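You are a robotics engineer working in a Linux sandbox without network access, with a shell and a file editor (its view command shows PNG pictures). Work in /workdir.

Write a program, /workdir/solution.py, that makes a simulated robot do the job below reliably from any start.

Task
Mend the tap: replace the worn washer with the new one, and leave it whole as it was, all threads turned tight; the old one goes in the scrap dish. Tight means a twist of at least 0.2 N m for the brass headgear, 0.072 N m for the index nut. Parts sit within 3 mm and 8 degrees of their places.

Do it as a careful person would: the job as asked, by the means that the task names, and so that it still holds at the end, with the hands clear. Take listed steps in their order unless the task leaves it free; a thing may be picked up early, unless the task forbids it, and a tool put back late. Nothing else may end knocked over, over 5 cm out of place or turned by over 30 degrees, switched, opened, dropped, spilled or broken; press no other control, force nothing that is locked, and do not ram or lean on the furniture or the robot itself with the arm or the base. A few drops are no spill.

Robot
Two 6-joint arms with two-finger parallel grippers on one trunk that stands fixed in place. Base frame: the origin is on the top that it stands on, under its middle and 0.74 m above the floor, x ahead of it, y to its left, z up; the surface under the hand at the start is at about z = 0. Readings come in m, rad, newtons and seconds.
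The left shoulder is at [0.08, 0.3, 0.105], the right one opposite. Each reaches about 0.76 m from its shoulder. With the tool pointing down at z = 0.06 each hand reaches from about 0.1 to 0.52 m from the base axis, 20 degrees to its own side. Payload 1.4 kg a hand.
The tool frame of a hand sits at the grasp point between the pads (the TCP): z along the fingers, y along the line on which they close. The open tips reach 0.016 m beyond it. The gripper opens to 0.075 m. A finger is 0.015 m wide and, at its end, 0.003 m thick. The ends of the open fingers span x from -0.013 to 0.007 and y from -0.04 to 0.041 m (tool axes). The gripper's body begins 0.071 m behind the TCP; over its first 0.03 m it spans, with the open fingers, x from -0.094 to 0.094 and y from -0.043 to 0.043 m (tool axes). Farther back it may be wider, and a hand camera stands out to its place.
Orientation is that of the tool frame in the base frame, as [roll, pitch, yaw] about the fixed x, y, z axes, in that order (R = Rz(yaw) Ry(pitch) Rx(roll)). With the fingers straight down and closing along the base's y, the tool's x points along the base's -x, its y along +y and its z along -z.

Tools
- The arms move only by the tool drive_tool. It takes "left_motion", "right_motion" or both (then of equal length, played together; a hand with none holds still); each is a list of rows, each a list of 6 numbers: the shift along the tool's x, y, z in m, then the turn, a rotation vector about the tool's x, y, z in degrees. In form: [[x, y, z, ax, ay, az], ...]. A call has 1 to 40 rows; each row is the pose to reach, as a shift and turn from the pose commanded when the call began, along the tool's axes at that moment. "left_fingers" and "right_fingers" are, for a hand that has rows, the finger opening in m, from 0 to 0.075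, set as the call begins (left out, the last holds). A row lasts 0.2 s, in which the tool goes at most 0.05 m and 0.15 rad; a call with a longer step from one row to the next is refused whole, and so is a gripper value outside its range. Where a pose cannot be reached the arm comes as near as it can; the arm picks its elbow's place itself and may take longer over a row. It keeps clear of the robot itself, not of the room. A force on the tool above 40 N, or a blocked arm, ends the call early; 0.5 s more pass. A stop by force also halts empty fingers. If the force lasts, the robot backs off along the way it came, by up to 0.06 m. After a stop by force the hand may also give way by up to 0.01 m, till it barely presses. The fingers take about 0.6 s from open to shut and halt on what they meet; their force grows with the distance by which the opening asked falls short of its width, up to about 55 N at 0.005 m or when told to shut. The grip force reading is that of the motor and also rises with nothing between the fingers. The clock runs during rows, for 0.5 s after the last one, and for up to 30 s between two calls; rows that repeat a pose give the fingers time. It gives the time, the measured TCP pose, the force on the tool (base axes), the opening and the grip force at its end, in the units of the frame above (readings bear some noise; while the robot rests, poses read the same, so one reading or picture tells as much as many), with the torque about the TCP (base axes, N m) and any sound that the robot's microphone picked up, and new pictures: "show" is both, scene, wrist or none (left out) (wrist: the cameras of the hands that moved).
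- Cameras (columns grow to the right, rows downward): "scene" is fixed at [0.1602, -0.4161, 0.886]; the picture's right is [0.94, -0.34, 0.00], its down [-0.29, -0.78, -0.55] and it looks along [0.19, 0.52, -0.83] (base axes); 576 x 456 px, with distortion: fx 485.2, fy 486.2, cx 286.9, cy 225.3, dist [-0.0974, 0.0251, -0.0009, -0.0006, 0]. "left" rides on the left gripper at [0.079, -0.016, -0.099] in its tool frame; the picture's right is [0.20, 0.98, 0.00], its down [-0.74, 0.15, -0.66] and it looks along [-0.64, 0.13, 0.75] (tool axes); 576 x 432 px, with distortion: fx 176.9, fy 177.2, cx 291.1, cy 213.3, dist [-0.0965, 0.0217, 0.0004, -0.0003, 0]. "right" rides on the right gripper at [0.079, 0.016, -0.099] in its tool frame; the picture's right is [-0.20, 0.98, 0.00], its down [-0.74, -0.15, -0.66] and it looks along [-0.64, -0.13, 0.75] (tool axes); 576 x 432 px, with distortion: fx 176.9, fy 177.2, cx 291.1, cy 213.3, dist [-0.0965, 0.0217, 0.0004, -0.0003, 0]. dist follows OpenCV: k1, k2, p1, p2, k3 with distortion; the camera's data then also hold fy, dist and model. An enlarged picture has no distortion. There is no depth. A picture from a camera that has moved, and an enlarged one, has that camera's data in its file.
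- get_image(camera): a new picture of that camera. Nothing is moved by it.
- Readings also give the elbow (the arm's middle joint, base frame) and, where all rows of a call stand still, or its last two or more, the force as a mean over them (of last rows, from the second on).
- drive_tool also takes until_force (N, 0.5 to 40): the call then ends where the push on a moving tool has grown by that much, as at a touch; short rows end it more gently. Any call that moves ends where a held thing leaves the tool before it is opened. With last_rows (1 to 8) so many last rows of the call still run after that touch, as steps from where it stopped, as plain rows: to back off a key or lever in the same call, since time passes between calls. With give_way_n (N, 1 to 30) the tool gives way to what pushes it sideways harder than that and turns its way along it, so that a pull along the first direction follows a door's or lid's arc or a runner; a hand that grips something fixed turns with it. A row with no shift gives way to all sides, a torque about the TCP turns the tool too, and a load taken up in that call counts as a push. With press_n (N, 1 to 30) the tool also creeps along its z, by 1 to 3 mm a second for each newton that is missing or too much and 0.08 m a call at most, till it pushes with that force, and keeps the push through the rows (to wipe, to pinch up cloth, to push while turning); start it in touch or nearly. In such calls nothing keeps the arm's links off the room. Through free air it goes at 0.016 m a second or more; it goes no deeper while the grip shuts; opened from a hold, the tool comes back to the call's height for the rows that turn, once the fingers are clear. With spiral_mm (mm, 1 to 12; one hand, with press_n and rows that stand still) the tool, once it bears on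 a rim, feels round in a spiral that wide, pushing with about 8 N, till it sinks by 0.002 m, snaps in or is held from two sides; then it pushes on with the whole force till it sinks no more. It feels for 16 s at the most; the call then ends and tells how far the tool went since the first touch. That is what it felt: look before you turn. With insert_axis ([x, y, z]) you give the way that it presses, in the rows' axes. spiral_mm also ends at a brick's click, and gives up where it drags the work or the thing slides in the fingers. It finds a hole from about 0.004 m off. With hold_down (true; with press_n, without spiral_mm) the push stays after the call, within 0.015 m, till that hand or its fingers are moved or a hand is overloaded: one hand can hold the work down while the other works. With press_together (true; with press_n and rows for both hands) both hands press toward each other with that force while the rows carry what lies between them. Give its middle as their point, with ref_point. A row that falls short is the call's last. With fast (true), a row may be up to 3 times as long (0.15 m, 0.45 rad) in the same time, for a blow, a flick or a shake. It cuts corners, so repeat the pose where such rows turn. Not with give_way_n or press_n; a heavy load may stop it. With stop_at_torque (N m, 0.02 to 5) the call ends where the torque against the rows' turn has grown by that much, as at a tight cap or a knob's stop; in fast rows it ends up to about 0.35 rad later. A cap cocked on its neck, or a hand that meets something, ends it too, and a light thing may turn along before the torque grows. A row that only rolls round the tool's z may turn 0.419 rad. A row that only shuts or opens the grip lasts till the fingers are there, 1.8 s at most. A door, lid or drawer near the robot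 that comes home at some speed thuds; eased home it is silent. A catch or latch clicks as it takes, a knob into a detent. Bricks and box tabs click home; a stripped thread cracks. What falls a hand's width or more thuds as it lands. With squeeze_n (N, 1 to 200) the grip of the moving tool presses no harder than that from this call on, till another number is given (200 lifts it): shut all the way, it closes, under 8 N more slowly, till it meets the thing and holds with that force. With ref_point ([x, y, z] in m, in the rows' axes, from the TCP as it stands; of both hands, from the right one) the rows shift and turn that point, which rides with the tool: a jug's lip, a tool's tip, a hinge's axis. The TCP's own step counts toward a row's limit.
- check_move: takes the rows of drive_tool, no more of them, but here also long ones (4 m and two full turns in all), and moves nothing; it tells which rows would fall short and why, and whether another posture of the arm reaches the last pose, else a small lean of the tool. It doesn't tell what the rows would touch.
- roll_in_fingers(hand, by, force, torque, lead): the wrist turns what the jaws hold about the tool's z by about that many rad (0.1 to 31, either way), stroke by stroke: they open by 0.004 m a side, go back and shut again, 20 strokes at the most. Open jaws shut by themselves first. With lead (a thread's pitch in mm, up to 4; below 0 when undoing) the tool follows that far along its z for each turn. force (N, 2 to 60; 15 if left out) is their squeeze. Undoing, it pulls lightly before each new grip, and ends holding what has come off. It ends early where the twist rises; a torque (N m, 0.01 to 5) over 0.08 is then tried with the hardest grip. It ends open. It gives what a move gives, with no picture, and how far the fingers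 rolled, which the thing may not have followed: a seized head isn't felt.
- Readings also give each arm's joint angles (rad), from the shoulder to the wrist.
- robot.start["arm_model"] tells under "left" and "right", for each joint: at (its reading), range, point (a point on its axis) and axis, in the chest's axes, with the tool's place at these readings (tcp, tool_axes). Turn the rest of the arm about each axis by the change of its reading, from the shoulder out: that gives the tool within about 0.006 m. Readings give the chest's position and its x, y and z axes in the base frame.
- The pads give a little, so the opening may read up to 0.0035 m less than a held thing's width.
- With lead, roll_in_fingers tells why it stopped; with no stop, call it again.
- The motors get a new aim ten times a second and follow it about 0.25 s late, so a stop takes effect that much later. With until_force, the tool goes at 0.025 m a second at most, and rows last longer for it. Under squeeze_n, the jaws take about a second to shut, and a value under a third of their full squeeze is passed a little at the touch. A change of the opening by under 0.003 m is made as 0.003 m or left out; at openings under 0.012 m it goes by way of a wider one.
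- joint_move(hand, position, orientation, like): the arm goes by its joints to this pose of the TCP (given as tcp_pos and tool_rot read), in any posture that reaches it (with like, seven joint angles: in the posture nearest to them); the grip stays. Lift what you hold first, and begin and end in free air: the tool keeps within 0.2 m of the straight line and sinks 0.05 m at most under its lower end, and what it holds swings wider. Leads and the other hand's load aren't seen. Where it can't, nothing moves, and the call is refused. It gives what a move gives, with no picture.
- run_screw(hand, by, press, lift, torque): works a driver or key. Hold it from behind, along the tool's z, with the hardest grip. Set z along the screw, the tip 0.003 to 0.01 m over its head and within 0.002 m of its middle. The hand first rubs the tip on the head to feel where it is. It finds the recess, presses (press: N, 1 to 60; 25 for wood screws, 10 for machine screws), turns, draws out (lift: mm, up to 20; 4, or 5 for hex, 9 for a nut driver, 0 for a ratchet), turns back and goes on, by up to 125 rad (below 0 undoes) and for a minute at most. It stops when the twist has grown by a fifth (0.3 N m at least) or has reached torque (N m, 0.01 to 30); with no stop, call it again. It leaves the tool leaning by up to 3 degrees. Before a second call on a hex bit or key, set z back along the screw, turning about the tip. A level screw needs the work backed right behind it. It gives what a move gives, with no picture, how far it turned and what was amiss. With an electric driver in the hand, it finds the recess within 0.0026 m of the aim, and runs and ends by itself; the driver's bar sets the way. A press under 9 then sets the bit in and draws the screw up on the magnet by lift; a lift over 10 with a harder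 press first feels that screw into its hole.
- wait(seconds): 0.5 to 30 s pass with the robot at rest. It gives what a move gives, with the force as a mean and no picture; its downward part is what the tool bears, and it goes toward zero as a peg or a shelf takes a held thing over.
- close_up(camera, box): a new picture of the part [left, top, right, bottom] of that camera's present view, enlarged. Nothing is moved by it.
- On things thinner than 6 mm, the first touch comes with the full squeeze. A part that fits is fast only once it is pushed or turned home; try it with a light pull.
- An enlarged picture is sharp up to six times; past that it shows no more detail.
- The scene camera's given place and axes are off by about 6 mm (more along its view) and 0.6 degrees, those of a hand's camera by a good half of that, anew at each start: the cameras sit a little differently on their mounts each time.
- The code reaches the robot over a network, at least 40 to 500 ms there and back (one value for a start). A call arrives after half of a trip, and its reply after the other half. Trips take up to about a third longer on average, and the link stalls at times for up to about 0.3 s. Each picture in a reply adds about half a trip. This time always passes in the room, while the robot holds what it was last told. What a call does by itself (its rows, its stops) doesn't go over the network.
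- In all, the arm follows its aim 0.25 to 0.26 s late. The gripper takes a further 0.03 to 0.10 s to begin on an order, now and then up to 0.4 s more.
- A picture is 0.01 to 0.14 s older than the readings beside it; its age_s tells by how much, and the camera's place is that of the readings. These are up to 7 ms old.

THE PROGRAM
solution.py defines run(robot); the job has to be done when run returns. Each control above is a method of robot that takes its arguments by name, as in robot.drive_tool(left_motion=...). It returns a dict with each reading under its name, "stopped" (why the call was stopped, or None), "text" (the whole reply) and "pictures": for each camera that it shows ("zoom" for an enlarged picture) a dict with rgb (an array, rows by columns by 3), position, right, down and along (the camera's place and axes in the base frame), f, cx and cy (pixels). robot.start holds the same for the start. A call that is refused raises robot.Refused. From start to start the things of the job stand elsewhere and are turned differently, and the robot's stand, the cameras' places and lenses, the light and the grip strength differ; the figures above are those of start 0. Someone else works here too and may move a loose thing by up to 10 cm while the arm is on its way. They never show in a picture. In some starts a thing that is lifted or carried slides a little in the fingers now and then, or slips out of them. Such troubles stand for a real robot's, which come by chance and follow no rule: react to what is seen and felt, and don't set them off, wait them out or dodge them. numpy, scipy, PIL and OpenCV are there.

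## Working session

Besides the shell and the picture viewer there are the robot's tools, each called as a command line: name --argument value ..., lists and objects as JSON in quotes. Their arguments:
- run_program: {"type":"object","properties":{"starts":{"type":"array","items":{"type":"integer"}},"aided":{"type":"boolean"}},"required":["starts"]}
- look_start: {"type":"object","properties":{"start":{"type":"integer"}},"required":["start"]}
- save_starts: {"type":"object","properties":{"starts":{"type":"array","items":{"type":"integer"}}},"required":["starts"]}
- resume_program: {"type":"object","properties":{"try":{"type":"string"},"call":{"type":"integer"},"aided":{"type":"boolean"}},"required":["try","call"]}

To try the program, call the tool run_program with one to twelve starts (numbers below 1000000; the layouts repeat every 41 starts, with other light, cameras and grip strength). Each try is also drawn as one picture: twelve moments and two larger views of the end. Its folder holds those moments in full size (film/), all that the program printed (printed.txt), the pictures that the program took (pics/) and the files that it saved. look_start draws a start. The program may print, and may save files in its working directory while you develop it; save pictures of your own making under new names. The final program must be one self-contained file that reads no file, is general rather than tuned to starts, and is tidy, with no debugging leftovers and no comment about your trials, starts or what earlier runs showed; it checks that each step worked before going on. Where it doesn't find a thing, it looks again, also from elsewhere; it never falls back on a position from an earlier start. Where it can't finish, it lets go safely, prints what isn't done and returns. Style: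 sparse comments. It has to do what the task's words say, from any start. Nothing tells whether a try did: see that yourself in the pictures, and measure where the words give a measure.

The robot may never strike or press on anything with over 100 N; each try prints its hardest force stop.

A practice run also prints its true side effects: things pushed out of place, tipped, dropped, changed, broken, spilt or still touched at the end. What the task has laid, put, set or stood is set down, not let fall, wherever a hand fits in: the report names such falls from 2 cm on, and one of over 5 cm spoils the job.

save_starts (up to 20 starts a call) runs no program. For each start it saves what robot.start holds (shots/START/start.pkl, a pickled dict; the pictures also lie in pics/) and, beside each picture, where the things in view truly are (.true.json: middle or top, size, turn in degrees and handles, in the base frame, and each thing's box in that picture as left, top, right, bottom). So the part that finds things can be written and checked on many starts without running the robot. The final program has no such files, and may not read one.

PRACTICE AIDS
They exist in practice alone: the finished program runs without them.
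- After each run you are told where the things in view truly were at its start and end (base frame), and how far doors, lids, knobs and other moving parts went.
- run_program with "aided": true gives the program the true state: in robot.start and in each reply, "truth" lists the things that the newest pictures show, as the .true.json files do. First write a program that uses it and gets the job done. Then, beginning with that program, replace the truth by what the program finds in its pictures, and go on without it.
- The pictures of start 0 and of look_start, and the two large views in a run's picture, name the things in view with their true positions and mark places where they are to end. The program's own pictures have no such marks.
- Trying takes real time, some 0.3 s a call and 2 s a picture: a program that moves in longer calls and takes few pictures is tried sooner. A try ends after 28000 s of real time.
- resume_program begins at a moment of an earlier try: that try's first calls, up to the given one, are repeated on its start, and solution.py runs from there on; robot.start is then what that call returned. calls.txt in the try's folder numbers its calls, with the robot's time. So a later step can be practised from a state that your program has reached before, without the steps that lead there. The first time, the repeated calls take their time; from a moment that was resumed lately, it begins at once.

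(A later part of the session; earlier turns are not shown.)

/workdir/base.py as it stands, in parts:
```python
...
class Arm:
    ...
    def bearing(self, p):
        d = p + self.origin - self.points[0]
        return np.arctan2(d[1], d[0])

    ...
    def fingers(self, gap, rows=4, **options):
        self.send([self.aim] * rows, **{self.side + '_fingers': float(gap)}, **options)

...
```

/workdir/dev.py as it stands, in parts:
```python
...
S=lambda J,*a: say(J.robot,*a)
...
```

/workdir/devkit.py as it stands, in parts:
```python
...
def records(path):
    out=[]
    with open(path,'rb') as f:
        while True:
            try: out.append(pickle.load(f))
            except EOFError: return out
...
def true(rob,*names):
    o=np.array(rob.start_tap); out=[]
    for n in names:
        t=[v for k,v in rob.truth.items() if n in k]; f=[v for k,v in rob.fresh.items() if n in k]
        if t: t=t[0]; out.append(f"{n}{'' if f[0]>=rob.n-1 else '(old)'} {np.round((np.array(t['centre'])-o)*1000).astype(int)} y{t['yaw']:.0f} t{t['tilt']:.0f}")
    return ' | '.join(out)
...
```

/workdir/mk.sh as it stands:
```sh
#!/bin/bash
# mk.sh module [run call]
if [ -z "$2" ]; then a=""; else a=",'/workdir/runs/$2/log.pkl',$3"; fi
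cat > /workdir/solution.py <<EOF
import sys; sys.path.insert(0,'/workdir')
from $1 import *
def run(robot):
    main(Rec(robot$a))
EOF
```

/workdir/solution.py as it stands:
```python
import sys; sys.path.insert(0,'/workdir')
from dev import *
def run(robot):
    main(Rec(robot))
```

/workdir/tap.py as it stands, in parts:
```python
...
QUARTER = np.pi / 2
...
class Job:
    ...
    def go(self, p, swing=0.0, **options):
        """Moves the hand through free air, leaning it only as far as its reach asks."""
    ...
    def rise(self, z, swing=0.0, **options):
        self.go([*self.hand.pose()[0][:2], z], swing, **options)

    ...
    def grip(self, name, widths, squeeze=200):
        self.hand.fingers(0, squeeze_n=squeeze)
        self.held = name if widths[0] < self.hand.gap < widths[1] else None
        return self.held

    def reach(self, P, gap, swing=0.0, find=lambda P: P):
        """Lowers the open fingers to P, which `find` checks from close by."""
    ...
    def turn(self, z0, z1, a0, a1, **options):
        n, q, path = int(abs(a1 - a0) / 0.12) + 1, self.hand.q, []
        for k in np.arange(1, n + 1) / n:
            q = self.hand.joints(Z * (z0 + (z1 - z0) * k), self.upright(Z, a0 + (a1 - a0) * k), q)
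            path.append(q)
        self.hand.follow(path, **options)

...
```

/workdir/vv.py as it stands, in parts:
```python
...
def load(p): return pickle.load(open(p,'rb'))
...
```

```bash
cd /workdir && for s in 4 5 9 14 16; do echo "--- $s"; grep -n -A14 "== screw_in" runs/026_start$s/dev.txt | cut -c1-220; done; ls runs/026_start12
```

```text
--- 4
127:270 == screw_in t 0
128-273 look p [ -2.1   0.5 139.9] yaw -60 tilt 18.1 side 1.3 gap 71.9 Tz 0.02
129-277 reach [  0.   0. 121.] p [ -0.1   0.5 121.3] yaw -60 tilt 15.6 side 0.0 gap 71.9 Tz 0.00
130-278 grip handle p [ -1.3   0.1 121.1] yaw -60 tilt 15.6 side -0.4 gap 55.9 Tz -0.02 51.4
131-279 turn p [ -0.7   1.  120.1] yaw -90 tilt 15.3 side -0.7 gap 55.9 Tz 0.43
132-283 look p [  1.    1.8 150. ] yaw -32 tilt 14.8 side 0.2 gap 71.7 Tz -0.02
133-284 top (array([ 0. , -0.1, 59. ]), 0) [24. 16.] headgear [  0   0 100] y-61 t0 | handle [  0   0 121] y-89 t0 | nut [  0   0 139] y-119 t0
134-284 == pull_up t 0
135-287 END headgear [  0   0 100] y-61 t0 | handle [  0   0 121] y-89 t0 | nut [  0   0 139] y-119 t0 | new [ 0 -1 65] y3 t0 | worn [  0 174  33] y-60 t0 | seal [ 0  0 69] y-91 t0 | dish [  0 175  20] y-90 t0
--- 5
131:278 == screw_in t 0
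132-281 look p [ -1.7   0.1 139.2] yaw 30 tilt 17.4 side -2.7 gap 71.8 Tz -0.04
133-286 reach [  0.   0. 121.] p [ -0.2   0.4 121.5] yaw 30 tilt 15.2 side -0.3 gap 71.8 Tz -0.03
134-287 grip handle p [ -0.3   0.2 121.5] yaw 30 tilt 15.2 side -0.3 gap 55.9 Tz -0.03 50.2
135-288 turn p [ -0.2   0.5 122.2] yaw -0 tilt 15.1 side -0.7 gap 55.9 Tz 0.46
136-292 look p [  1.4   1.2 150.6] yaw -18 tilt 15.4 side 0.6 gap 71.8 Tz -0.02
137-293 top (array([ 0. , -0.6, 59. ]), 0) [23. 16.] headgear [  0   0 100] y-62 t0 | handle [  0   0 121] y-89 t0 | nut [  0   0 139] y-116 t0
138-293 == pull_up t 0
139-296 END headgear [  0   0 100] y-62 t0 | handle [  0   0 121] y-89 t0 | nut [  0   0 139] y-116 t0 | new [ 0  0 65] y89 t0 | worn [ -2 173  33] y-60 t0 | seal [ 0  0 69] y-91 t0 | dish [  0 175  20] y-90 t0
--- 9
132:282 == screw_in t 0
133-285 look p [ -2.   -0.3 138.3] yaw 28 tilt 17.8 side -3.5 gap 71.8 Tz 0.03
134-287 reach [  0.   0. 121.] p [  0.1   0.7 121.5] yaw 29 tilt 15.5 side -0.8 gap 71.8 Tz 0.04
135-288 grip handle p [  0.9  -0.3 121.4] yaw 29 tilt 15.5 side -1.0 gap 55.9 Tz 0.00 56.1
136-289 turn p [  1.5  -0.6 121.7] yaw -0 tilt 15.3 side -1.1 gap 55.9 Tz 0.52
137-290   ## left hand out of reach, approached as far as the arm can: row 1 (row 1: the arm can't take that pose from this posture; short by 0.0 m and 0.052 rad)
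138-294 look p [ -0.2   0.2 152.5] yaw -20 tilt 15.2 side 0.1 gap 71.8 Tz -0.02
139-295 top (array([ 0.2, -0.7, 59. ]), 88) [25. 17.] headgear [  0   0 100] y-64 t0 | handle [  0   0 121] y-91 t0 | nut [  0   0 139] y-120 t0
140-295 == pull_up t 0
141-298 END headgear [  0   0 100] y-64 t0 | handle [  0   0 121] y-91 t0 | nut [  0   0 139] y-120 t0 | new [ 0  0 65] y29 t0 | worn [ -1 173  33] y-55 t0 | seal [ 0  0 69] y-91 t0 | dish [  0 175  20] y-90 t0
--- 14
126:274 == screw_in t 0
127-277 look p [ -0.4  -0.9 141. ] yaw 27 tilt 17.2 side -3.4 gap 72.1 Tz 0.01
128-284 reach [  0.   0. 121.] p [ -0.4   0.3 121. ] yaw 27 tilt 14.7 side 0.4 gap 72.1 Tz 0.01
129-285 grip handle p [ -0.4   0.5 121.1] yaw 27 tilt 14.7 side 0.4 gap 55.6 Tz -0.01 56.7
130-286 turn p [ -0.6  -0.2 120.9] yaw -0 tilt 15.1 side -0.2 gap 55.6 Tz 0.45
131-290 look p [ -0.3   0.1 151.3] yaw -30 tilt 15.4 side -0.1 gap 71.7 Tz 0.00
132-291 top (array([ 0.5, -0.3, 59. ]), 2) [22. 17.] headgear [  0   0 100] y-63 t0 | handle [  0   0 121] y-89 t0 | nut [  0   0 139] y-107 t0
133-291 == pull_up t 0
134-294 END headgear [  0   0 100] y-63 t0 | handle [  0   0 121] y-89 t0 | nut [  0   0 139] y-107 t0 | new [ 0  0 65] y-79 t0 | worn [ -2 174  33] y-55 t0 | seal [ 0  0 69] y-91 t0 | dish [  0 175  20] y-90 t0
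--- 16
131:306 == screw_in t 0
132-309 look p [ -0.7  -2.4 141.9] yaw 26 tilt 17.1 side -3.2 gap 72.4 Tz -0.01
133-318 reach [  0.   0. 121.] p [  0.    0.6 121.2] yaw 27 tilt 14.5 side 0.1 gap 72.4 Tz 0.03
134-319 grip handle p [  0.2   0.5 121.1] yaw 27 tilt 14.5 side 0.1 gap 55.8 Tz 0.02 54.3
135-320 turn p [ -0.   -0.5 121.4] yaw -0 tilt 15.2 side -0.4 gap 55.8 Tz 0.46
136-324 look p [ -0.7   0.2 151.5] yaw -25 tilt 15.6 side 0.5 gap 71.8 Tz 0.04
137-325 top (array([ 0.3, -0.9, 59. ]), 0) [23. 15.] headgear [  0   0 100] y-64 t0 | handle [  0   0 121] y-90 t0 | nut [  0   0 139] y-108 t0
138-325 == pull_up t 0
139-328 END headgear [  0   0 100] y-64 t0 | handle [  0   0 121] y-90 t0 | nut [  0   0 139] y-108 t0 | new [ 0  0 65] y125 t0 | worn [ -1 173  33] y-60 t0 | seal [ 0  0 69] y-91 t0 | dish [  0 175  20] y-90 t0
calls.txt
dev.txt
film
film.png
log.pkl
pics
printed.txt
solution.py
```

View /workdir/runs/026_start12/film.png

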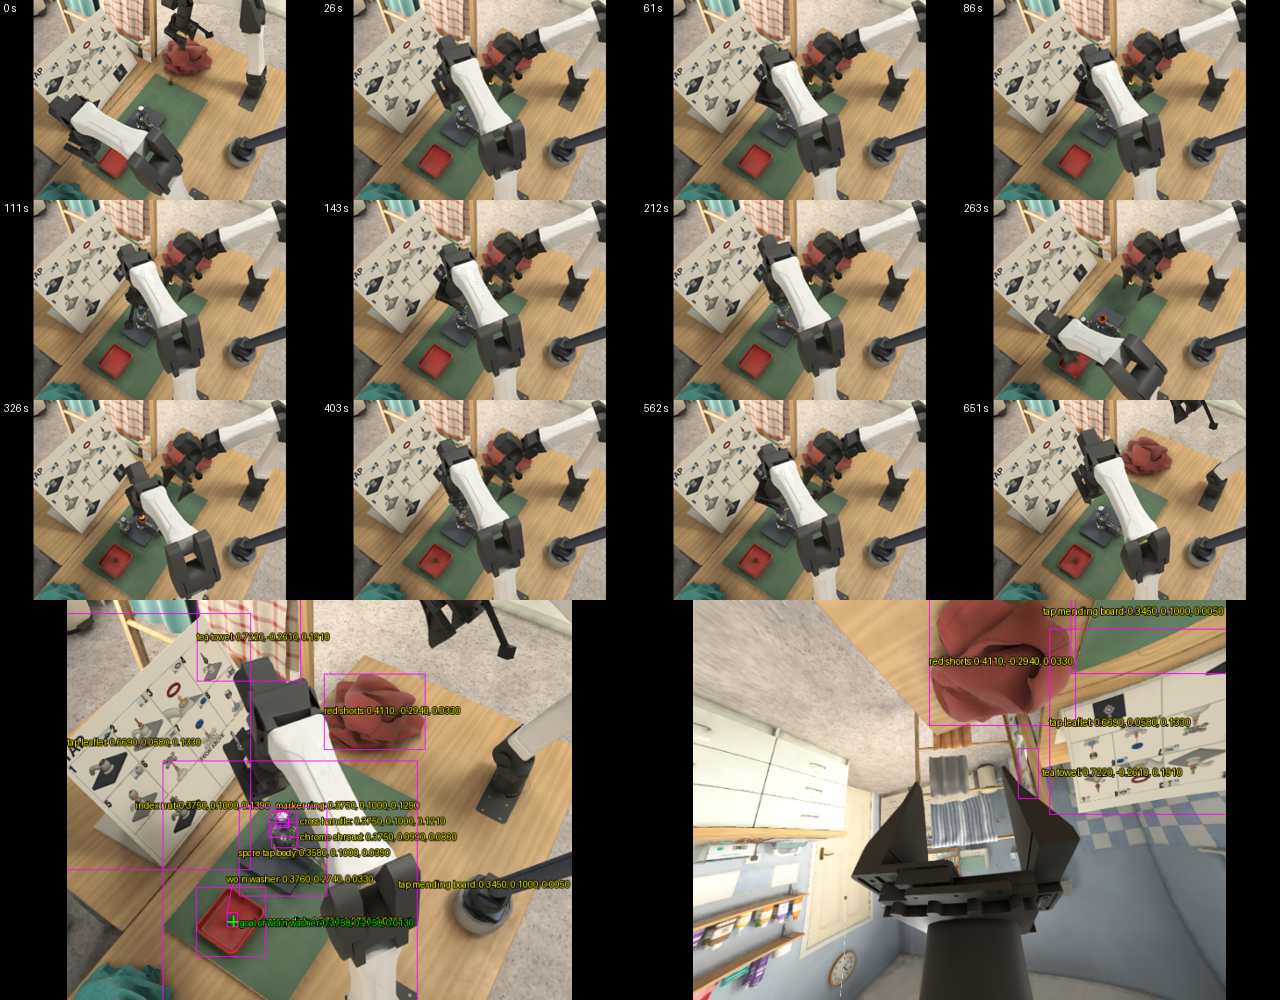

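```bash
cd /workdir && cat runs/026_start12/printed.txt | cut -c1-1500; tail -22 runs/026_start12/calls.txt | cut -c1-200; cat start0/pics/000_scene.true.json 2>/dev/null | head -c 3000; ls start0/pics shots | head -60
```

```text
321 614.3 s drive_tool
322 615.9 s drive_tool
323 616.1 s close_up
324 620.2 s drive_tool
325 620.4 s close_up
326 622.2 s drive_tool
327 624.7 s drive_tool
328 624.8 s get_image
329 626.3 s drive_tool
330 627.5 s drive_tool
331 629.8 s drive_tool
332 631.1 s drive_tool
333 632.8 s drive_tool
334 635.6 s drive_tool
335 637.3 s drive_tool
336 639.1 s drive_tool
337 641.6 s drive_tool
338 641.8 s get_image
339 642.0 s close_up
340 644.1 s drive_tool
341 646.5 s drive_tool
342 651.0 s drive_tool
shots:
0
1
10
11
12
13
14
15
16
17
18
19
2
3
4
5
6
7
8
9

start0/pics:
000_left.json
000_left.png
000_right.json
000_right.png
000_scene.json
000_scene.png
```

```bash
cd /workdir && ls shots/0 shots/0/pics; python -c "
import json
for t in json.load(open('shots/0/pics/000_scene.true.json')): print(t)
" 2>&1 | cut -c1-330; python - <<'E'
import sys; sys.path.insert(0,'/workdir')
from devkit import *
R=records('runs/026_start12/log.pkl')
T={}
for n,k,r in R:
    for t in r.get('truth') or []: T[t['name']]=t
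for k,t in T.items(): print(k,np.round(np.array(t['centre'])*1000).astype(int),np.round(np.array(t['size'])*1000,1),t['yaw'],t['tilt'])
E
```

```text
shots/0:
pics
start.pkl

shots/0/pics:
000_left.json
000_left.png
000_left.true.json
000_right.json
000_right.png
000_right.true.json
000_scene.json
000_scene.png
000_scene.true.json
time_s
things
new washer [375  99  65] [19. 19. 40.] 12.0 0
chrome shroud [375  99  86] [45. 44. 37.] 27.0 0
cross handle [375 100 121] [57. 57. 12.] 1.0 0
marker ring [375 100 129] [22. 21.  5.] 1.0 0
index nut [375 100 139] [20. 20. 14.] -13.0 0Traceback (most recent call last):
  File "<stdin>", line 7, in <module>
KeyError: 'centre'
```

View /workdir/start0/pics/000_scene.png

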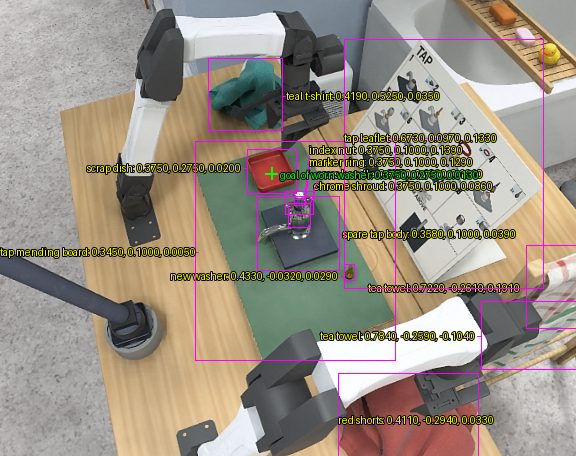

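```bash
cd /workdir && ls runs; for r in 021 022 023 024 025; do echo "=== $r"; cat runs/${r}_start0/solution.py | tail -3; tail -25 runs/${r}_start0/dev.txt 2>/dev/null| cut -c1-190; done
```

```text
002_start1
003_start0
004_start0
005_start0
006_start0
007_start3
008_start0
008_start16
008_start5
008_start9
009_start0
010_start14
010_start5
010_start9
011_start0
012_start0
013_start0
014_start0
015_start0
016_start0
017_start0
018_start0
019_start0
020_start14
020_start16
020_start5
020_start9
021_start0
022_start0
023_start0
024_start0
025_start0
026_start12
026_start14
026_start16
026_start4
026_start5
026_start9
=== 021
from dev1 import *
def run(robot):
    main(Rec(robot))
=== 022
from dev1 import *
def run(robot):
    main(Rec(robot,'/workdir/runs/021_start0/log.pkl',77))
77 == unscrew p [  0.7   0.5 148.3] yaw -32 tilt 16.3 side 0.0 gap 18.6 Tz 0.01
79 gauge p [ 1.5  0.6 73.7] yaw -32 tilt 16.9 side 0.1 gap 18.6 Tz 0.00 point [22.  -0.  91.8] lean 15.2 cam [-101.3 -275.3   94.9] headgear [  0   0 115] y74 t2 | seal [ 0  0 69] y-90 t0 | 
84 gauge p [-1.5  1.  94.1] yaw -31 tilt 14.8 side -0.0 gap 18.6 Tz 0.01 point [21.4 -0.  91.5] lean 14.9 cam [-101.3 -275.1   94.9] headgear [ -2  -1 136] y74 t0 | seal [ 0  0 69] y-90 t0 |
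84 == lift_top p [-1.5  1.  94.1] yaw -31 tilt 14.8 side -0.0 gap 18.6 Tz 0.01
86 look left 214 p [40.2 53.7 94. ] yaw -21 tilt 14.7 side 0.5 gap 18.6 Tz -0.06
89 let go p [ 43.6  53.1 101.6] yaw -22 tilt 14.7 side 0.0 gap 39.4 Tz -0.02
90 == park_top p [ 44.6  52.5 148.8] yaw -22 tilt 15.2 side -0.0 gap 39.4 Tz 0.00
92 look left 265 p [ -0.    2.5 130.5] yaw -32 tilt 15.5 side -0.2 gap 39.4 Tz 0.01
94 look left 247 p [ 1.1 -0.1 94.3] yaw -32 tilt 17.9 side 0.1 gap 21.5 Tz 0.02
95 reach [ 0.   0.  75.5] p [ 0.1  0.5 75.1] yaw -32 tilt 14.8 side 0.1 gap 21.5 Tz 0.00
105 look left 154 p [  0.5 173.   89.4] yaw -4 tilt 15.0 side 0.0 gap 7.0 Tz -0.03
111 let go p [  0.4 175.2  43.2] yaw -4 tilt 14.9 side -0.1 gap 24.9 Tz 0.02
112 == scrap_worn p [  1.9 175.5 160.7] yaw -4 tilt 14.9 side 0.2 gap 24.9 Tz -0.04
116 look left 261 p [ -1.  -98.6 167.9] yaw -43 tilt 17.0 side -0.1 gap 24.9 Tz 0.02
120 look left 204 p [  55.6 -132.6   69.5] yaw -41 tilt 18.8 side -0.2 gap 24.9 Tz -0.04
123 look left 192 p [  58.7 -134.    58. ] yaw -41 tilt 21.9 side -0.1 gap 24.9 Tz -0.02
129 reach [  58.  -132.    39.5] p [  58.5 -131.4   40. ] yaw -41 tilt 19.7 side -0.1 gap 24.9 Tz -0.04
135 look left 236 p [  2.4  -0.5 117.5] yaw -31 tilt 19.7 side 0.4 gap 6.7 Tz 0.00
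137 look right 293 p [ -49.3 -167.2  195. ] yaw 68 tilt 30.1 side 1.2 gap 75.1 Tz 0.01
138 == watch p [  2.4  -0.5 117.5] yaw -31 tilt 19.7 side 0.4 gap 6.7 Tz 0.00
139 == fetch_new p [  2.4  -0.5 117.5] yaw -31 tilt 19.7 side 0.4 gap 6.7 Tz 0.00
=== 023
from dev2 import *
def run(robot):
    main(Rec(robot,'/workdir/runs/022_start0/log.pkl',139))
236 turn p [  0.8   0.7 138.1] yaw -81 tilt 14.6 side 0.4 gap 18.6 Tz 0.02 55.0
238    ring [  0.7  -0.2 132.1] headgear [  0   0 101] y-2 t0 | handle [  0   0 122] y-1 t0 | nut [  0   0 140] y0 t0 | new [ 0 -1 65] y-28 t0
240 grip p [ -0.5   0.3 138.8] yaw 18 tilt 14.9 side 0.1 gap 18.8 Tz 0.02
241 turn p [  1.    0.8 138.3] yaw -81 tilt 15.0 side 0.5 gap 18.8 Tz 0.06 54.9
243    ring [  0.7  -0.2 131.6] headgear [  0   0 101] y-102 t0 | handle [  0   0 122] y-101 t0 | nut [  0   0 140] y-99 t0 | new [ 0 -1 65] y-28 t0
245 grip p [ -0.3   0.3 138.8] yaw 18 tilt 15.1 side 0.1 gap 18.6 Tz -0.03
246 turn p [  1.2   0.4 138.3] yaw -81 tilt 15.1 side 0.7 gap 18.6 Tz 0.06 55.4
248    ring [  0.7  -0.2 130.9] headgear [  0   0 100] y159 t0 | handle [  0   0 121] y160 t0 | nut [  0   0 139] y162 t0 | new [ 0 -1 65] y-28 t0
250 grip p [  0.3   0.4 136.9] yaw 19 tilt 15.2 side -0.1 gap 18.6 Tz -0.02
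251 turn p [  1.6   0.3 136.6] yaw -81 tilt 15.0 side 0.5 gap 18.6 Tz 0.06 55.1
253    ring [  0.7  -0.2 130.4] headgear [  0   0 100] y69 t0 | handle [  0   0 121] y70 t0 | nut [  0   0 139] y63 t0 | new [ 0 -1 65] y-28 t0
255 grip p [ -0.5   0.3 136.9] yaw 18 tilt 14.8 side 0.0 gap 18.6 Tz -0.01
256 turn p [  2.   -2.4 137. ] yaw -80 tilt 15.7 side 0.2 gap 18.6 Tz 0.31 54.5
258    ring [  0.6  -0.2 130.2] headgear [  0   0 100] y64 t0 | handle [  0   0 121] y63 t0 | nut [  0   0 139] y32 t0 | new [ 0 -1 65] y-28 t0
263 grip p [ -0.6   0.5 136.4] yaw 18 tilt 14.9 side 0.5 gap 18.8 Tz 0.05
264 turn p [  2.   -2.  136.4] yaw -80 tilt 15.5 side 0.3 gap 18.6 Tz 0.23 54.6
266    ring [  0.6  -0.2 130.1] headgear [  0   0 100] y63 t0 | handle [  0   0 121] y62 t0 | nut [  0   0 139] y29 t0 | new [ 0 -1 65] y-28 t0
268 grip p [  0.3   0.5 137.4] yaw 18 tilt 15.2 side 0.1 gap 18.8 Tz 0.03
269 turn p [  1.7  -1.5 137.3] yaw -80 tilt 15.4 side 0.5 gap 18.3 Tz 0.20 55.6
271    ring [  0.6  -0.2 130. ] headgear [  0   0 100] y62 t0 | handle [  0   0 121] y60 t0 | nut [  0   0 139] y27 t0 | new [ 0 -1 65] y-28 t0
273 grip p [ -1.   0. 136.] yaw 18 tilt 14.9 side 0.0 gap 18.6 Tz 0.07
274 turn p [  1.7  -2.6 136.1] yaw -80 tilt 15.5 side 0.2 gap 18.3 Tz 0.23 55.2
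276    ring [  0.6  -0.2 129.8] headgear [  0   0 100] y62 t0 | handle [  0   0 121] y59 t0 | nut [  0   0 139] y25 t0 | new [ 0 -1 65] y-28 t0
278 grip p [  0.4   0.5 135.5] yaw 18 tilt 15.2 side 0.3 gap 18.6 Tz 0.02
279 turn p [  2.1  -1.9 135.8] yaw -80 tilt 15.5 side 0.4 gap 18.3 Tz 0.13 55.5
=== 024
from dev3 import *
def run(robot):
    main(Rec(robot,'/workdir/runs/023_start0/log.pkl',249))
261   ## stopped in row 3 (left hand): the torque grew by the amount asked; the commanded pose is now the measured one
261 turn p [  1.    1.6 136.6] yaw 15 tilt 15.1 side 0.1 gap 18.8 Tz -0.15 32.8
261 squeeze 39 stop 0.15 stopped in row 3 (left hand): the torque grew by the amount asked; the commanded pose is now the measured one
263    ring [  0.4  -0.1 130.4] headgear [  0   0 100] y68 t0 | handle [  0   0 121] y68 t0 | nut [  0   0 139] y55 t0 | new [ 0 -1 65] y-28 t0
267 grip p [ -0.5  -0.  135.5] yaw 24 tilt 14.3 side -0.3 gap 18.8 Tz 0.01
268   ## stopped in row 4 (left hand): the torque grew by the amount asked; the commanded pose is now the measured one
268 turn p [  1.2   0.6 135.6] yaw 15 tilt 15.1 side -0.4 gap 18.8 Tz -0.20 35.0
268 squeeze 39 stop 0.2 stopped in row 4 (left hand): the torque grew by the amount asked; the commanded pose is now the measured one
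270    ring [  0.4  -0.1 130.4] headgear [  0   0 100] y68 t0 | handle [  0   0 121] y68 t0 | nut [  0   0 139] y53 t0 | new [ 0 -1 65] y-28 t0
278 grip p [ -0.3   0.  136.7] yaw 30 tilt 14.0 side -1.2 gap 19.1 Tz -0.08
279   ## stopped in row 12 (left hand): the torque grew by the amount asked; the commanded pose is now the measured one
279 turn p [  2.8  -0.1 137.4] yaw -29 tilt 15.6 side 0.1 gap 18.8 Tz -0.13 31.3
279 squeeze 39 stop 0.25 stopped in row 12 (left hand): the torque grew by the amount asked; the commanded pose is now the measured one
281    ring [  0.5  -0.2 130.3] headgear [  0   0 100] y67 t0 | handle [  0   0 121] y67 t0 | nut [  0   0 139] y50 t0 | new [ 0 -1 65] y-28 t0
285 grip p [ -0.    1.2 136.8] yaw 22 tilt 15.2 side -0.5 gap 18.6 Tz -0.01
286   ## stopped in row 4 (left hand): the torque grew by the amount asked; the commanded pose is now the measured one
286 turn p [ -0.1   0.2 136.6] yaw 15 tilt 15.3 side -0.4 gap 18.6 Tz -0.30 55.4
286 squeeze 200 stop 0.25 stopped in row 4 (left hand): the torque grew by the amount asked; the commanded pose is now the measured one
288    ring [  0.4  -0.1 130.4] headgear [  0   0 100] y67 t0 | handle [  0   0 121] y67 t0 | nut [  0   0 139] y48 t0 | new [ 0 -1 65] y-28 t0
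296 grip p [ -0.1   0.1 136.1] yaw 38 tilt 13.8 side -2.1 gap 18.8 Tz -0.06
297   ## stopped in row 3 (left hand): the torque grew by the amount asked; the commanded pose is now the measured one
297 turn p [  0.6   0.6 136.2] yaw 31 tilt 14.3 side -1.5 gap 18.8 Tz -0.23 55.5
297 squeeze 200 stop 0.3 stopped in row 3 (left hand): the torque grew by the amount asked; the commanded pose is now the measured one
299    ring [  0.4  -0.1 130.4] headgear [  0   0 100] y66 t0 | handle [  0   0 121] y66 t0 | nut [  0   0 139] y43 t0 | new [ 0 -1 65] y-28 t0
313 look left 246 p [ -0.5  -2.9 164.3] yaw -29 tilt 16.1 side -0.4 gap 69.9 Tz 0.01
=== 025
from dev4 import *
def run(robot):
    main(Rec(robot,'/workdir/runs/024_start0/log.pkl',314))
315 top [-0.4  0.7 59. ] 0.23936789 headgear [  0   0 100] y66 t0
315 yaw 64.5 0.16564322
315 swing 6.088495243163449
318 look left 246 p [ -1.9  -0.6 140.3] yaw -24 tilt 18.0 side -0.5 gap 69.9 Tz -0.03
331 reach [  0.   0. 121.] p [ -0.4  -0.9 121.3] yaw -1 tilt 13.0 side -4.9 gap 69.9 Tz -0.04
332 grip p [  1.7   4.6 121.1] yaw 1 tilt 13.6 side -3.5 gap 38.3 Tz 0.03 37.0
333 step -6 p [  5.6   2.1 121.9] yaw -31 tilt 15.9 side -1.6 gap 37.7 Tz 0.56 33.5 roll lag -115 None
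334    ring None headgear [  0   0 100] y62 t0 | handle [  0   0 121] y33 t0 | nut [  0   0 139] y10 t0 | new(old) [ 0 -1 65] y-28 t0
```

```bash
cd /workdir && python - <<'E'
import sys; sys.path.insert(0,'/workdir')
from devkit import *
for s in (12,4):
    R=records(f'runs/026_start{s}/log.pkl')
    T={};F={}
    for n,k,r in R:
        for t in r.get('truth') or []:
            T[t['name']]=t; F.setdefault(t['name'],t)
    for k,t in T.items():
        if 'centre' in t: print(k,'| first',np.round(np.array(F[k]['centre'])*1000).astype(int),F[k].get('yaw'),'| last',np.round(np.array(t['centre'])*1000).astype(int),np.round(np.array(t['size'])*1000,1),t.get('yaw'),t.get('tilt'),[x for x in t if x not in('name','centre','size','yaw','tilt')])
        else: print(k,str(t)[:200])
E
for r in 013 014 015 016 017 018 019; do echo "=== $r"; tail -12 runs/${r}_start0/printed.txt | cut -c1-200; done
```

```text
new washer | first [ 389 -137   29] -11.0 | last [375  99  65] [19. 19. 40.] 12.0 0 ['foot_top_z']
chrome shroud | first [375 100  86] -90.0 | last [375  99  86] [45. 44. 37.] 27.0 0 ['foot_top_z']
cross handle | first [375 100 121] -90.0 | last [375 100 121] [57. 57. 12.] 1.0 0 ['foot_top_z']
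marker ring | first [375 100 129] -90.0 | last [375 100 129] [22. 21.  5.] 1.0 0 ['foot_top_z']
index nut | first [375 100 139] -90.0 | last [375 100 139] [20. 20. 14.] -13.0 0 ['foot_top_z']
tap scrap {'name': 'tap scrap', 'top': [0.375, 0.275, 0.013], 'size': [0.094, 0.084], 'yaw': -90.0}
=== 013
   T cross handle (array([  0.,   0., 122.]), -155.0, 0, [0.116, 0.128])
   T brass headgear (array([  0.,   0., 101.]), -156.0, 0, [0.06, 0.142])
43 back p [ -0.77  -0.62 136.18] yaw -82.4 tilt 14.9 side -0.1 lag [-2. -0. -0. -0. -0. -2.] F [-1.1  0.1 -1. ] T [0.01 0.03 0.03] gap 30.2 0.1
trim 0
44 grip p [  2.06  -0.52 136.23] yaw -82.3 tilt 15.0 side 0.6 lag [-2.  0. -2. 10. -8. -2.] F [ 0.7 -0.8  0.2] T [0.05 0.03 0.  ] gap 18.8 16.6
45 turned p [  2.88   1.12 136.75] yaw 17.3 tilt 15.8 side 0.0 lag [ 2.  2. -5. 12. -9.  9.] F [-1.4  1.8  0. ] T [ 0.02 -0.04 -0.01] gap 18.8 16.6
   T index nut (array([  0.,   0., 141.]), -55.0, 0, [0.134, 0.148])
   T cross handle (array([  0.,   0., 123.]), -57.0, 0, [0.117, 0.129])
   T brass headgear (array([  0.,   0., 102.]), -58.0, 0, [0.061, 0.143])
48 back p [ -0.48  -0.49 136.09] yaw -82.5 tilt 14.9 side -0.1 lag [-2. -1.  1. -1. -1. -1.] F [-0.4 -0.4 -1.2] T [ 0.   -0.02  0.  ] gap 29.9 0.1
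trim 0
checkpoint four call 48
=== 014
right_tcp_pos: [0.3921, -0.2914, 0.2266]
right_tool_rot: [3.138, 0.45, 3.14]
right_contact_force: [0.2, 0.8, -0.1]
right_mean force: [-0.28, -0.42, -0.11]
right_ft_torque: [0.03, 0.02, 0.02]
right_finger_gap: 0.0751
right_grasp_force: 0.0
right_joint angles: [0.028, 0.049, 0.0, 1.384, 1.258, 1.581, 0.026]
right_elbow: [0.0932, -0.299, 0.3691]
left joints allow a turn about the tool's z of: [1.92, -2.269]
chest position: [0.0, 0.0002, 0.1049]
chest axes: [[1.0, 0.0, 0.0], [0.0, 1.0, 0.0], [0.0, 0.0, 1.0]]
=== 015
cmd -30 hand -32.6 Tz -0.27 lag5 44 [-118.0, -123.0, -123.0, -99.0, -99.0]
cmd -25 hand -27.4 Tz -0.22 lag5 42 [-113.0, -117.0, -117.0, -98.0, -98.0]
cmd -20 hand -22.3 Tz -0.25 lag5 38 [-108.0, -112.0, -112.0, -98.0, -98.0]
cmd -15 hand -17.3 Tz -0.20 lag5 40 [-103.0, -107.0, -107.0, -97.0, -97.0]
cmd -10 hand -12.2 Tz -0.17 lag5 39 [-99.0, -102.0, -102.0, -97.0, -97.0]
cmd -5 hand -7.0 Tz -0.20 lag5 36 [-93.0, -97.0, -97.0, -97.0, -97.0]
cmd 0 hand -1.9 Tz -0.19 lag5 35 [-88.0, -92.0, -92.0, -96.0, -96.0]
cmd 5 hand 3.2 Tz -0.11 lag5 32 [-83.0, -87.0, -87.0, -96.0, -96.0]
cmd 10 hand 8.5 Tz -0.13 lag5 27 [-78.0, -81.0, -81.0, -96.0, -96.0]
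cmd 15 hand 13.7 Tz -0.08 lag5 24 [-72.0, -76.0, -76.0, -96.0, -96.0]
cmd 20 hand 18.7 Tz -0.12 lag5 25 [-68.0, -71.0, -71.0, -95.0, -95.0]
cmd 25 hand 23.9 Tz -0.04 lag5 22 [-63.0, -66.0, -66.0, -95.0, -95.0]
=== 016
cmd -27 hand -26.9 Tz -0.03 lag [ -7. -25.  25.  14.  11. -12.] [177, 171, -103]
cmd -33 hand -31.7 Tz 0.11 lag [ -7. -25.  25.   9.   8. -34.] [177, 171, -103]
cmd -39 hand -35.9 Tz 0.30 lag [ -9. -25.  25.   8.   1. -65.] [175, 169, -103]
cmd -45 hand -41.3 Tz 0.50 lag [ -8. -23.  22.  10.   2. -76.] [171, 164, -103]
cmd -51 hand -47.1 Tz 0.49 lag [ -9. -21.  18.  11.   3. -81.] [166, 159, -104]
cmd -57 hand -53.0 Tz 0.51 lag [ -9. -17.  14.  12.   5. -83.] [161, 153, -104]
cmd -63 hand -59.1 Tz 0.56 lag [-10. -13.   8.  15.   8. -82.] [155, 147, -104]
cmd -69 hand -65.0 Tz 0.50 lag [ -9.  -7.   0.  19.  11. -85.] [150, 141, -105]
cmd -75 hand -70.9 Tz 0.49 lag [-11.  -4.  -4.  22.  11. -88.] [145, 136, -105]
cmd -81 hand -77.1 Tz 0.51 lag [ -9.  -7.   0.  13.  16. -83.] [140, 130, -105]
cmd -87 hand -82.9 Tz 0.53 lag [ -9.  -5.  -1.  11.  16. -87.] [135, 124, -106]
cmd -93 hand -88.6 Tz 0.58 lag [ -9. -11.   8.  -1.  15. -92.] [131, 120, -106]
=== 017
3 rise [0.05 0.34 1.1 ] [ 2.7 -1.6 -6.2] [(-17, 0.15, 0), (-19, 0.131, 0), (-20, 0.145, 0)]
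4 rise [-0.2   0.16  1.09] [ 6.1 -2.8 -1. ] [(84, 0.15, 0), (81, 0.131, 0), (79, 0.145, 0)]
5 rise [-0.04  0.19  1.2 ] [ 4.4 -2.5 -4.9] [(-176, 0.151, 0), (-179, 0.132, 0), (179, 0.146, 0)]
6 rise [-0.48 -0.02  5.5 ] [ 2.4 -1.1 -1.6] [(-77, 0.156, 1), (-80, 0.138, 1), (-82, 0.151, 1)]
checkpoint free call 100
102 up p [ 19.26 -12.   186.08] yaw 17.4 tilt 17.4 side -3.0 lag [  1. -10.  -4.   7.   1.   3.] F [-1.8  1.  -4.2] T [-0.03  0.01  0.  ] gap 18.8 43.1
   T brass headgear (array([ 19., -14., 149.]), -82.0, 4, [0.107, 0.192])
   T chrome shroud (array([ 20., -15., 136.]), -82.0, 4, [0.115, 0.156])
   T index nut (array([ 17., -13., 188.]), -77.0, 4, [0.18, 0.196])
   T worn washer (array([ 0.,  0., 65.]), -90.0, 0, [0.045, 0.085])
['new washer', 'brass headgear', 'chrome shroud', 'cross handle', 'marker ring', 'index nut', 'tap scrap', 'spare tap body', 'tap mending board', 'red shorts', 'scrap dish', 'tap leaflet', 'tea towel'
checkpoint up call 104
=== 018
101 mid p [  1.61  -0.65 144.73] yaw -32.3 tilt 14.3 side 0.4 lag [ -3. -16.   5.   0.  -7.  -3.] F [ 0.6 -0.8 -1.7] T [0.   0.01 0.  ] gap 18.8 42.3
   T brass headgear (array([ -1.,  -2., 108.]), -132.0, 1, [0.067, 0.149])
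198
106 up p [ -1.68   0.47 155.2 ] yaw -32.6 tilt 14.1 side 0.0 lag [-2. -7. -0. -6. -0.  2.] F [ 1.5 -0.7 -1.9] T [0.   0.01 0.01] gap 18.8 42.7
   T brass headgear (array([ -5.,  -1., 119.]), -132.0, 1, [0.077, 0.16])
   T worn washer None
   T fibre seal (array([ 0.,  0., 69.]), -90.0, 0, [0.067, 0.071])
109 up p [ -1.16   0.38 170.03] yaw -32.4 tilt 13.7 side -0.0 lag [ -1. -12.   1.  -8.   0.  -1.] F [-1.   0.1 -3.4] T [-0.01  0.02  0.  ] gap 18.8 42.7
   T brass headgear (array([ -5.,  -1., 133.]), -132.0, 1, [0.092, 0.175])
   T worn washer (array([-1.,  0., 65.]), -97.0, 0, [0.045, 0.085])
   T fibre seal (array([ 0.,  0., 69.]), -90.0, 0, [0.067, 0.071])
checkpoint up call 112
=== 019
234 hover p [  3.1   -3.04 171.98] yaw -32.6 tilt 14.8 side -0.1 lag [3. 0. 0. 0. 2. 0.] F [ 0.4  0.2 -3.7] T [ 0.03 -0.07  0.02] gap 18.6 41.8
238 half p [  2.83  -3.   155.27] yaw -32.6 tilt 14.7 side 0.0 lag [ 2.  0. -0. -1.  0. -0.] F [-0.2  0.8 -3.2] T [ 0.03 -0.03 -0.01] gap 18.6 41.6
240 down p [  5.46  -3.83 130.91] yaw -32.5 tilt 10.8 side 0.0 lag [ 2.  1.  2. -1.  0.  1.] F [-1.3  0.8 -3.2] T [-0.02 -0.04  0.01] gap 18.6 41.3
== (0, -3) 4 [-15.   9.] [-15.   9.] [-15.   8.] [0.057, 0.148] 35 [('worn washer', 0, 0.045), ('fibre seal', 0, 0.067)]
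246 hover p [  7.65   0.3  172.52] yaw -32.6 tilt 15.2 side -0.1 lag [-0.  4. -1.  0.  1. -0.] F [-0.8  0.1 -3.8] T [-0.03 -0.05  0.05] gap 18.6 41.5
247 half p [  7.68  -0.11 156.11] yaw -32.5 tilt 14.9 side -0.1 lag [ 0. -2.  0. -0.  1.  2.] F [ 1.  -0.4 -2. ] T [ 0.   -0.04  0.04] gap 18.6 41.8
249 down p [  9.9   -1.33 131.77] yaw -32.5 tilt 11.0 side -0.1 lag [ 1.  5.  0. -0.  1.  1.] F [ 0.8  0.2 -2.4] T [ 0.01 -0.04 -0.03] gap 18.6 41.4
== (4.5, 0) 2 [-11.  11.] [-11.  11.] [-10.  11.] [0.058, 0.149] 35 [('worn washer', 2, 0.045), ('fibre seal', 0, 0.067)]
258 hover p [  2.89   4.67 171.76] yaw -32.4 tilt 14.8 side -0.1 lag [ 2.  1. -0.  0.  0. -0.] F [ 0.1  0.  -3.2] T [-0.01 -0.05  0.03] gap 18.6 41.8
263 half p [  3.     4.76 154.69] yaw -32.3 tilt 14.6 side -0.1 lag [ 2.  0. -0. -0. -0. -0.] F [-1.5  0.8 -2.2] T [-0.05 -0.02  0.  ] gap 18.6 41.8
265 down p [  5.18   3.79 130.79] yaw -32.3 tilt 10.7 side -0.1 lag [ 1.  2.  1. -1.  0.  0.] F [-1.5  0.7 -2.1] T [ 0.   -0.07  0.  ] gap 18.6 41.9
== (0, 4.5) 5 [-15.  17.] [-15.  17.] [-14.  17.] [0.057, 0.148] 35 [('worn washer', 0, 0.045), ('fibre seal', 0, 0.067)]Traceback (most recent call last):
  File "<stdin>", line 10, in <module>
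KeyError: 'size'
```

```bash
cd /workdir && cat > dev5.py <<'E'
import dev
from dev import *
def pull_up(self,yaw):
    hand=self.hand
    angle = yaw if 0.25 < yaw < 1.05 else 0.5
    swing = (yaw - hand.bearing(Z) + 0.5) % QUARTER - 0.5
    hand.fingers(0.072)
    hand.point = TIP * 0.3
    self.reach(Z * 0.121, 0.072, swing)
    self.grip('handle', (0.05, 0.06))
    self.turn(0.121, 0.121, swing, swing - angle - 0.05, learn=False, relax=False, hold=5)
    a=swing-angle
    for rnd in range(5):
        hand.fingers(0.072); self.rise(0.145,a); 
        self.robot.get_image(camera='right')
        S(self,true(self.robot,'headgear','handle','nut'))
        a=(a+0.2)%QUARTER-0.2+ (QUARTER if (a+0.2)%QUARTER-0.2<0.3 else 0)
        self.go(Z*0.145,a)
        self.reach(Z * 0.121, 0.072, a)
        self.grip('handle', (0.05, 0.06))
        for k in range(3):
            self.turn(0.121,0.121,a-0.05*(k>0),a-QUARTER/3-0.05,learn=False,relax=False,hold=5); a-=QUARTER/3
            self.robot.get_image(camera='right')
            S(self,true(self.robot,'headgear','handle','nut'))
    hand.fingers(0.072)
Job.pull_up=pull_up
E
./mk.sh dev5 026_start5 288; cat solution.py
```

```text
import sys; sys.path.insert(0,'/workdir')
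from dev5 import *
def run(robot):
    main(Rec(robot,'/workdir/runs/026_start5/log.pkl',288))
```

resume_program --try "026_start5" --call 288 --aided true

```text
start 5: the program ran to its end; ended at 780 s after 104 calls; force stops 0; side effects: tap body was pushed out of place; picture: runs/027_start5/film.png
truly, at the start (base frame, m): new washer middle [0.392, 0.039, 0.029], turned 69.0 degrees; brass headgear middle [0.375, 0.2, 0.1], turned -90.0 degrees; chrome shroud middle [0.375, 0.2, 0.086], turned -90.0 degrees; cross handle middle [0.375, 0.2, 0.121], turned -90.0 degrees; marker ring middle [0.375, 0.2, 0.129], turned -90.0 degrees; index nut middle [0.375, 0.2, 0.139], turned -90.0 degrees; tap scrap top [0.375, 0.375, 0.013], turned -90.0 degrees; red shorts middle [0.412, -0.195, 0.033], its own corners (two of the hem, then the upper outer ends) [[0.363, -0.184, 0.001], [0.369, -0.302, 0.001], [0.478, -0.314, 0.004], [0.504, -0.166, 0.003]], the middle of its top edge [0.433, -0.271, 0.001], 18% lying open; spare tap body middle [0.358, 0.2, 0.039], turned -90.0 degrees; scrap dish middle [0.375, 0.375, 0.02], turned -90.0 degrees; tap mending board middle [0.345, 0.2, 0.005], turned -90.0 degrees; tap leaflet middle [0.66, 0.239, 0.133], turned -87.0 degrees; teal t-shirt middle [0.419, 0.625, 0.035], its own corners (two of the hem, then the upper outer ends) [[0.338, 0.63, 0.002], [0.414, 0.648, 0.001], [0.435, 0.527, 0.001], [0.358, 0.698, 0.003]], the middle of its top edge [0.511, 0.572, 0.002], 17% lying open; tea towel middle [0.722, -0.161, 0.191], its own corners [[0.856, -0.15, 0.088], [0.611, -0.15, 0.066], [0.593, -0.172, 0.082], [0.833, -0.166, 0.065]], 10% lying open
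truly, at the end (base frame, m): brass headgear middle [0.409, 0.215, 0.1], turned 119.0 degrees; chrome shroud middle [0.409, 0.216, 0.086], turned 125.0 degrees; cross handle middle [0.409, 0.215, 0.121], turned -43.0 degrees; marker ring middle [0.409, 0.215, 0.129], turned -43.0 degrees; index nut middle [0.409, 0.215, 0.139], turned -64.0 degrees; worn washer middle [0.374, 0.373, 0.033], turned -60.0 degrees; tap scrap top [0.375, 0.375, 0.013], turned -90.0 degrees; spare tap body middle [0.425, 0.218, 0.039], turned 102.0 degrees; tap mending board middle [0.345, 0.2, 0.005], turned -90.0 degrees; scrap dish middle [0.375, 0.375, 0.02], turned -90.0 degrees; red shorts middle [0.412, -0.195, 0.033], its own corners (two of the hem, then the upper outer ends) [[0.363, -0.184, 0.001], [0.369, -0.302, 0.001], [0.478, -0.314, 0.004], [0.504, -0.166, 0.003]], the middle of its top edge [0.433, -0.271, 0.001], 18% lying open; tap leaflet middle [0.66, 0.239, 0.133], turned -87.0 degrees
```

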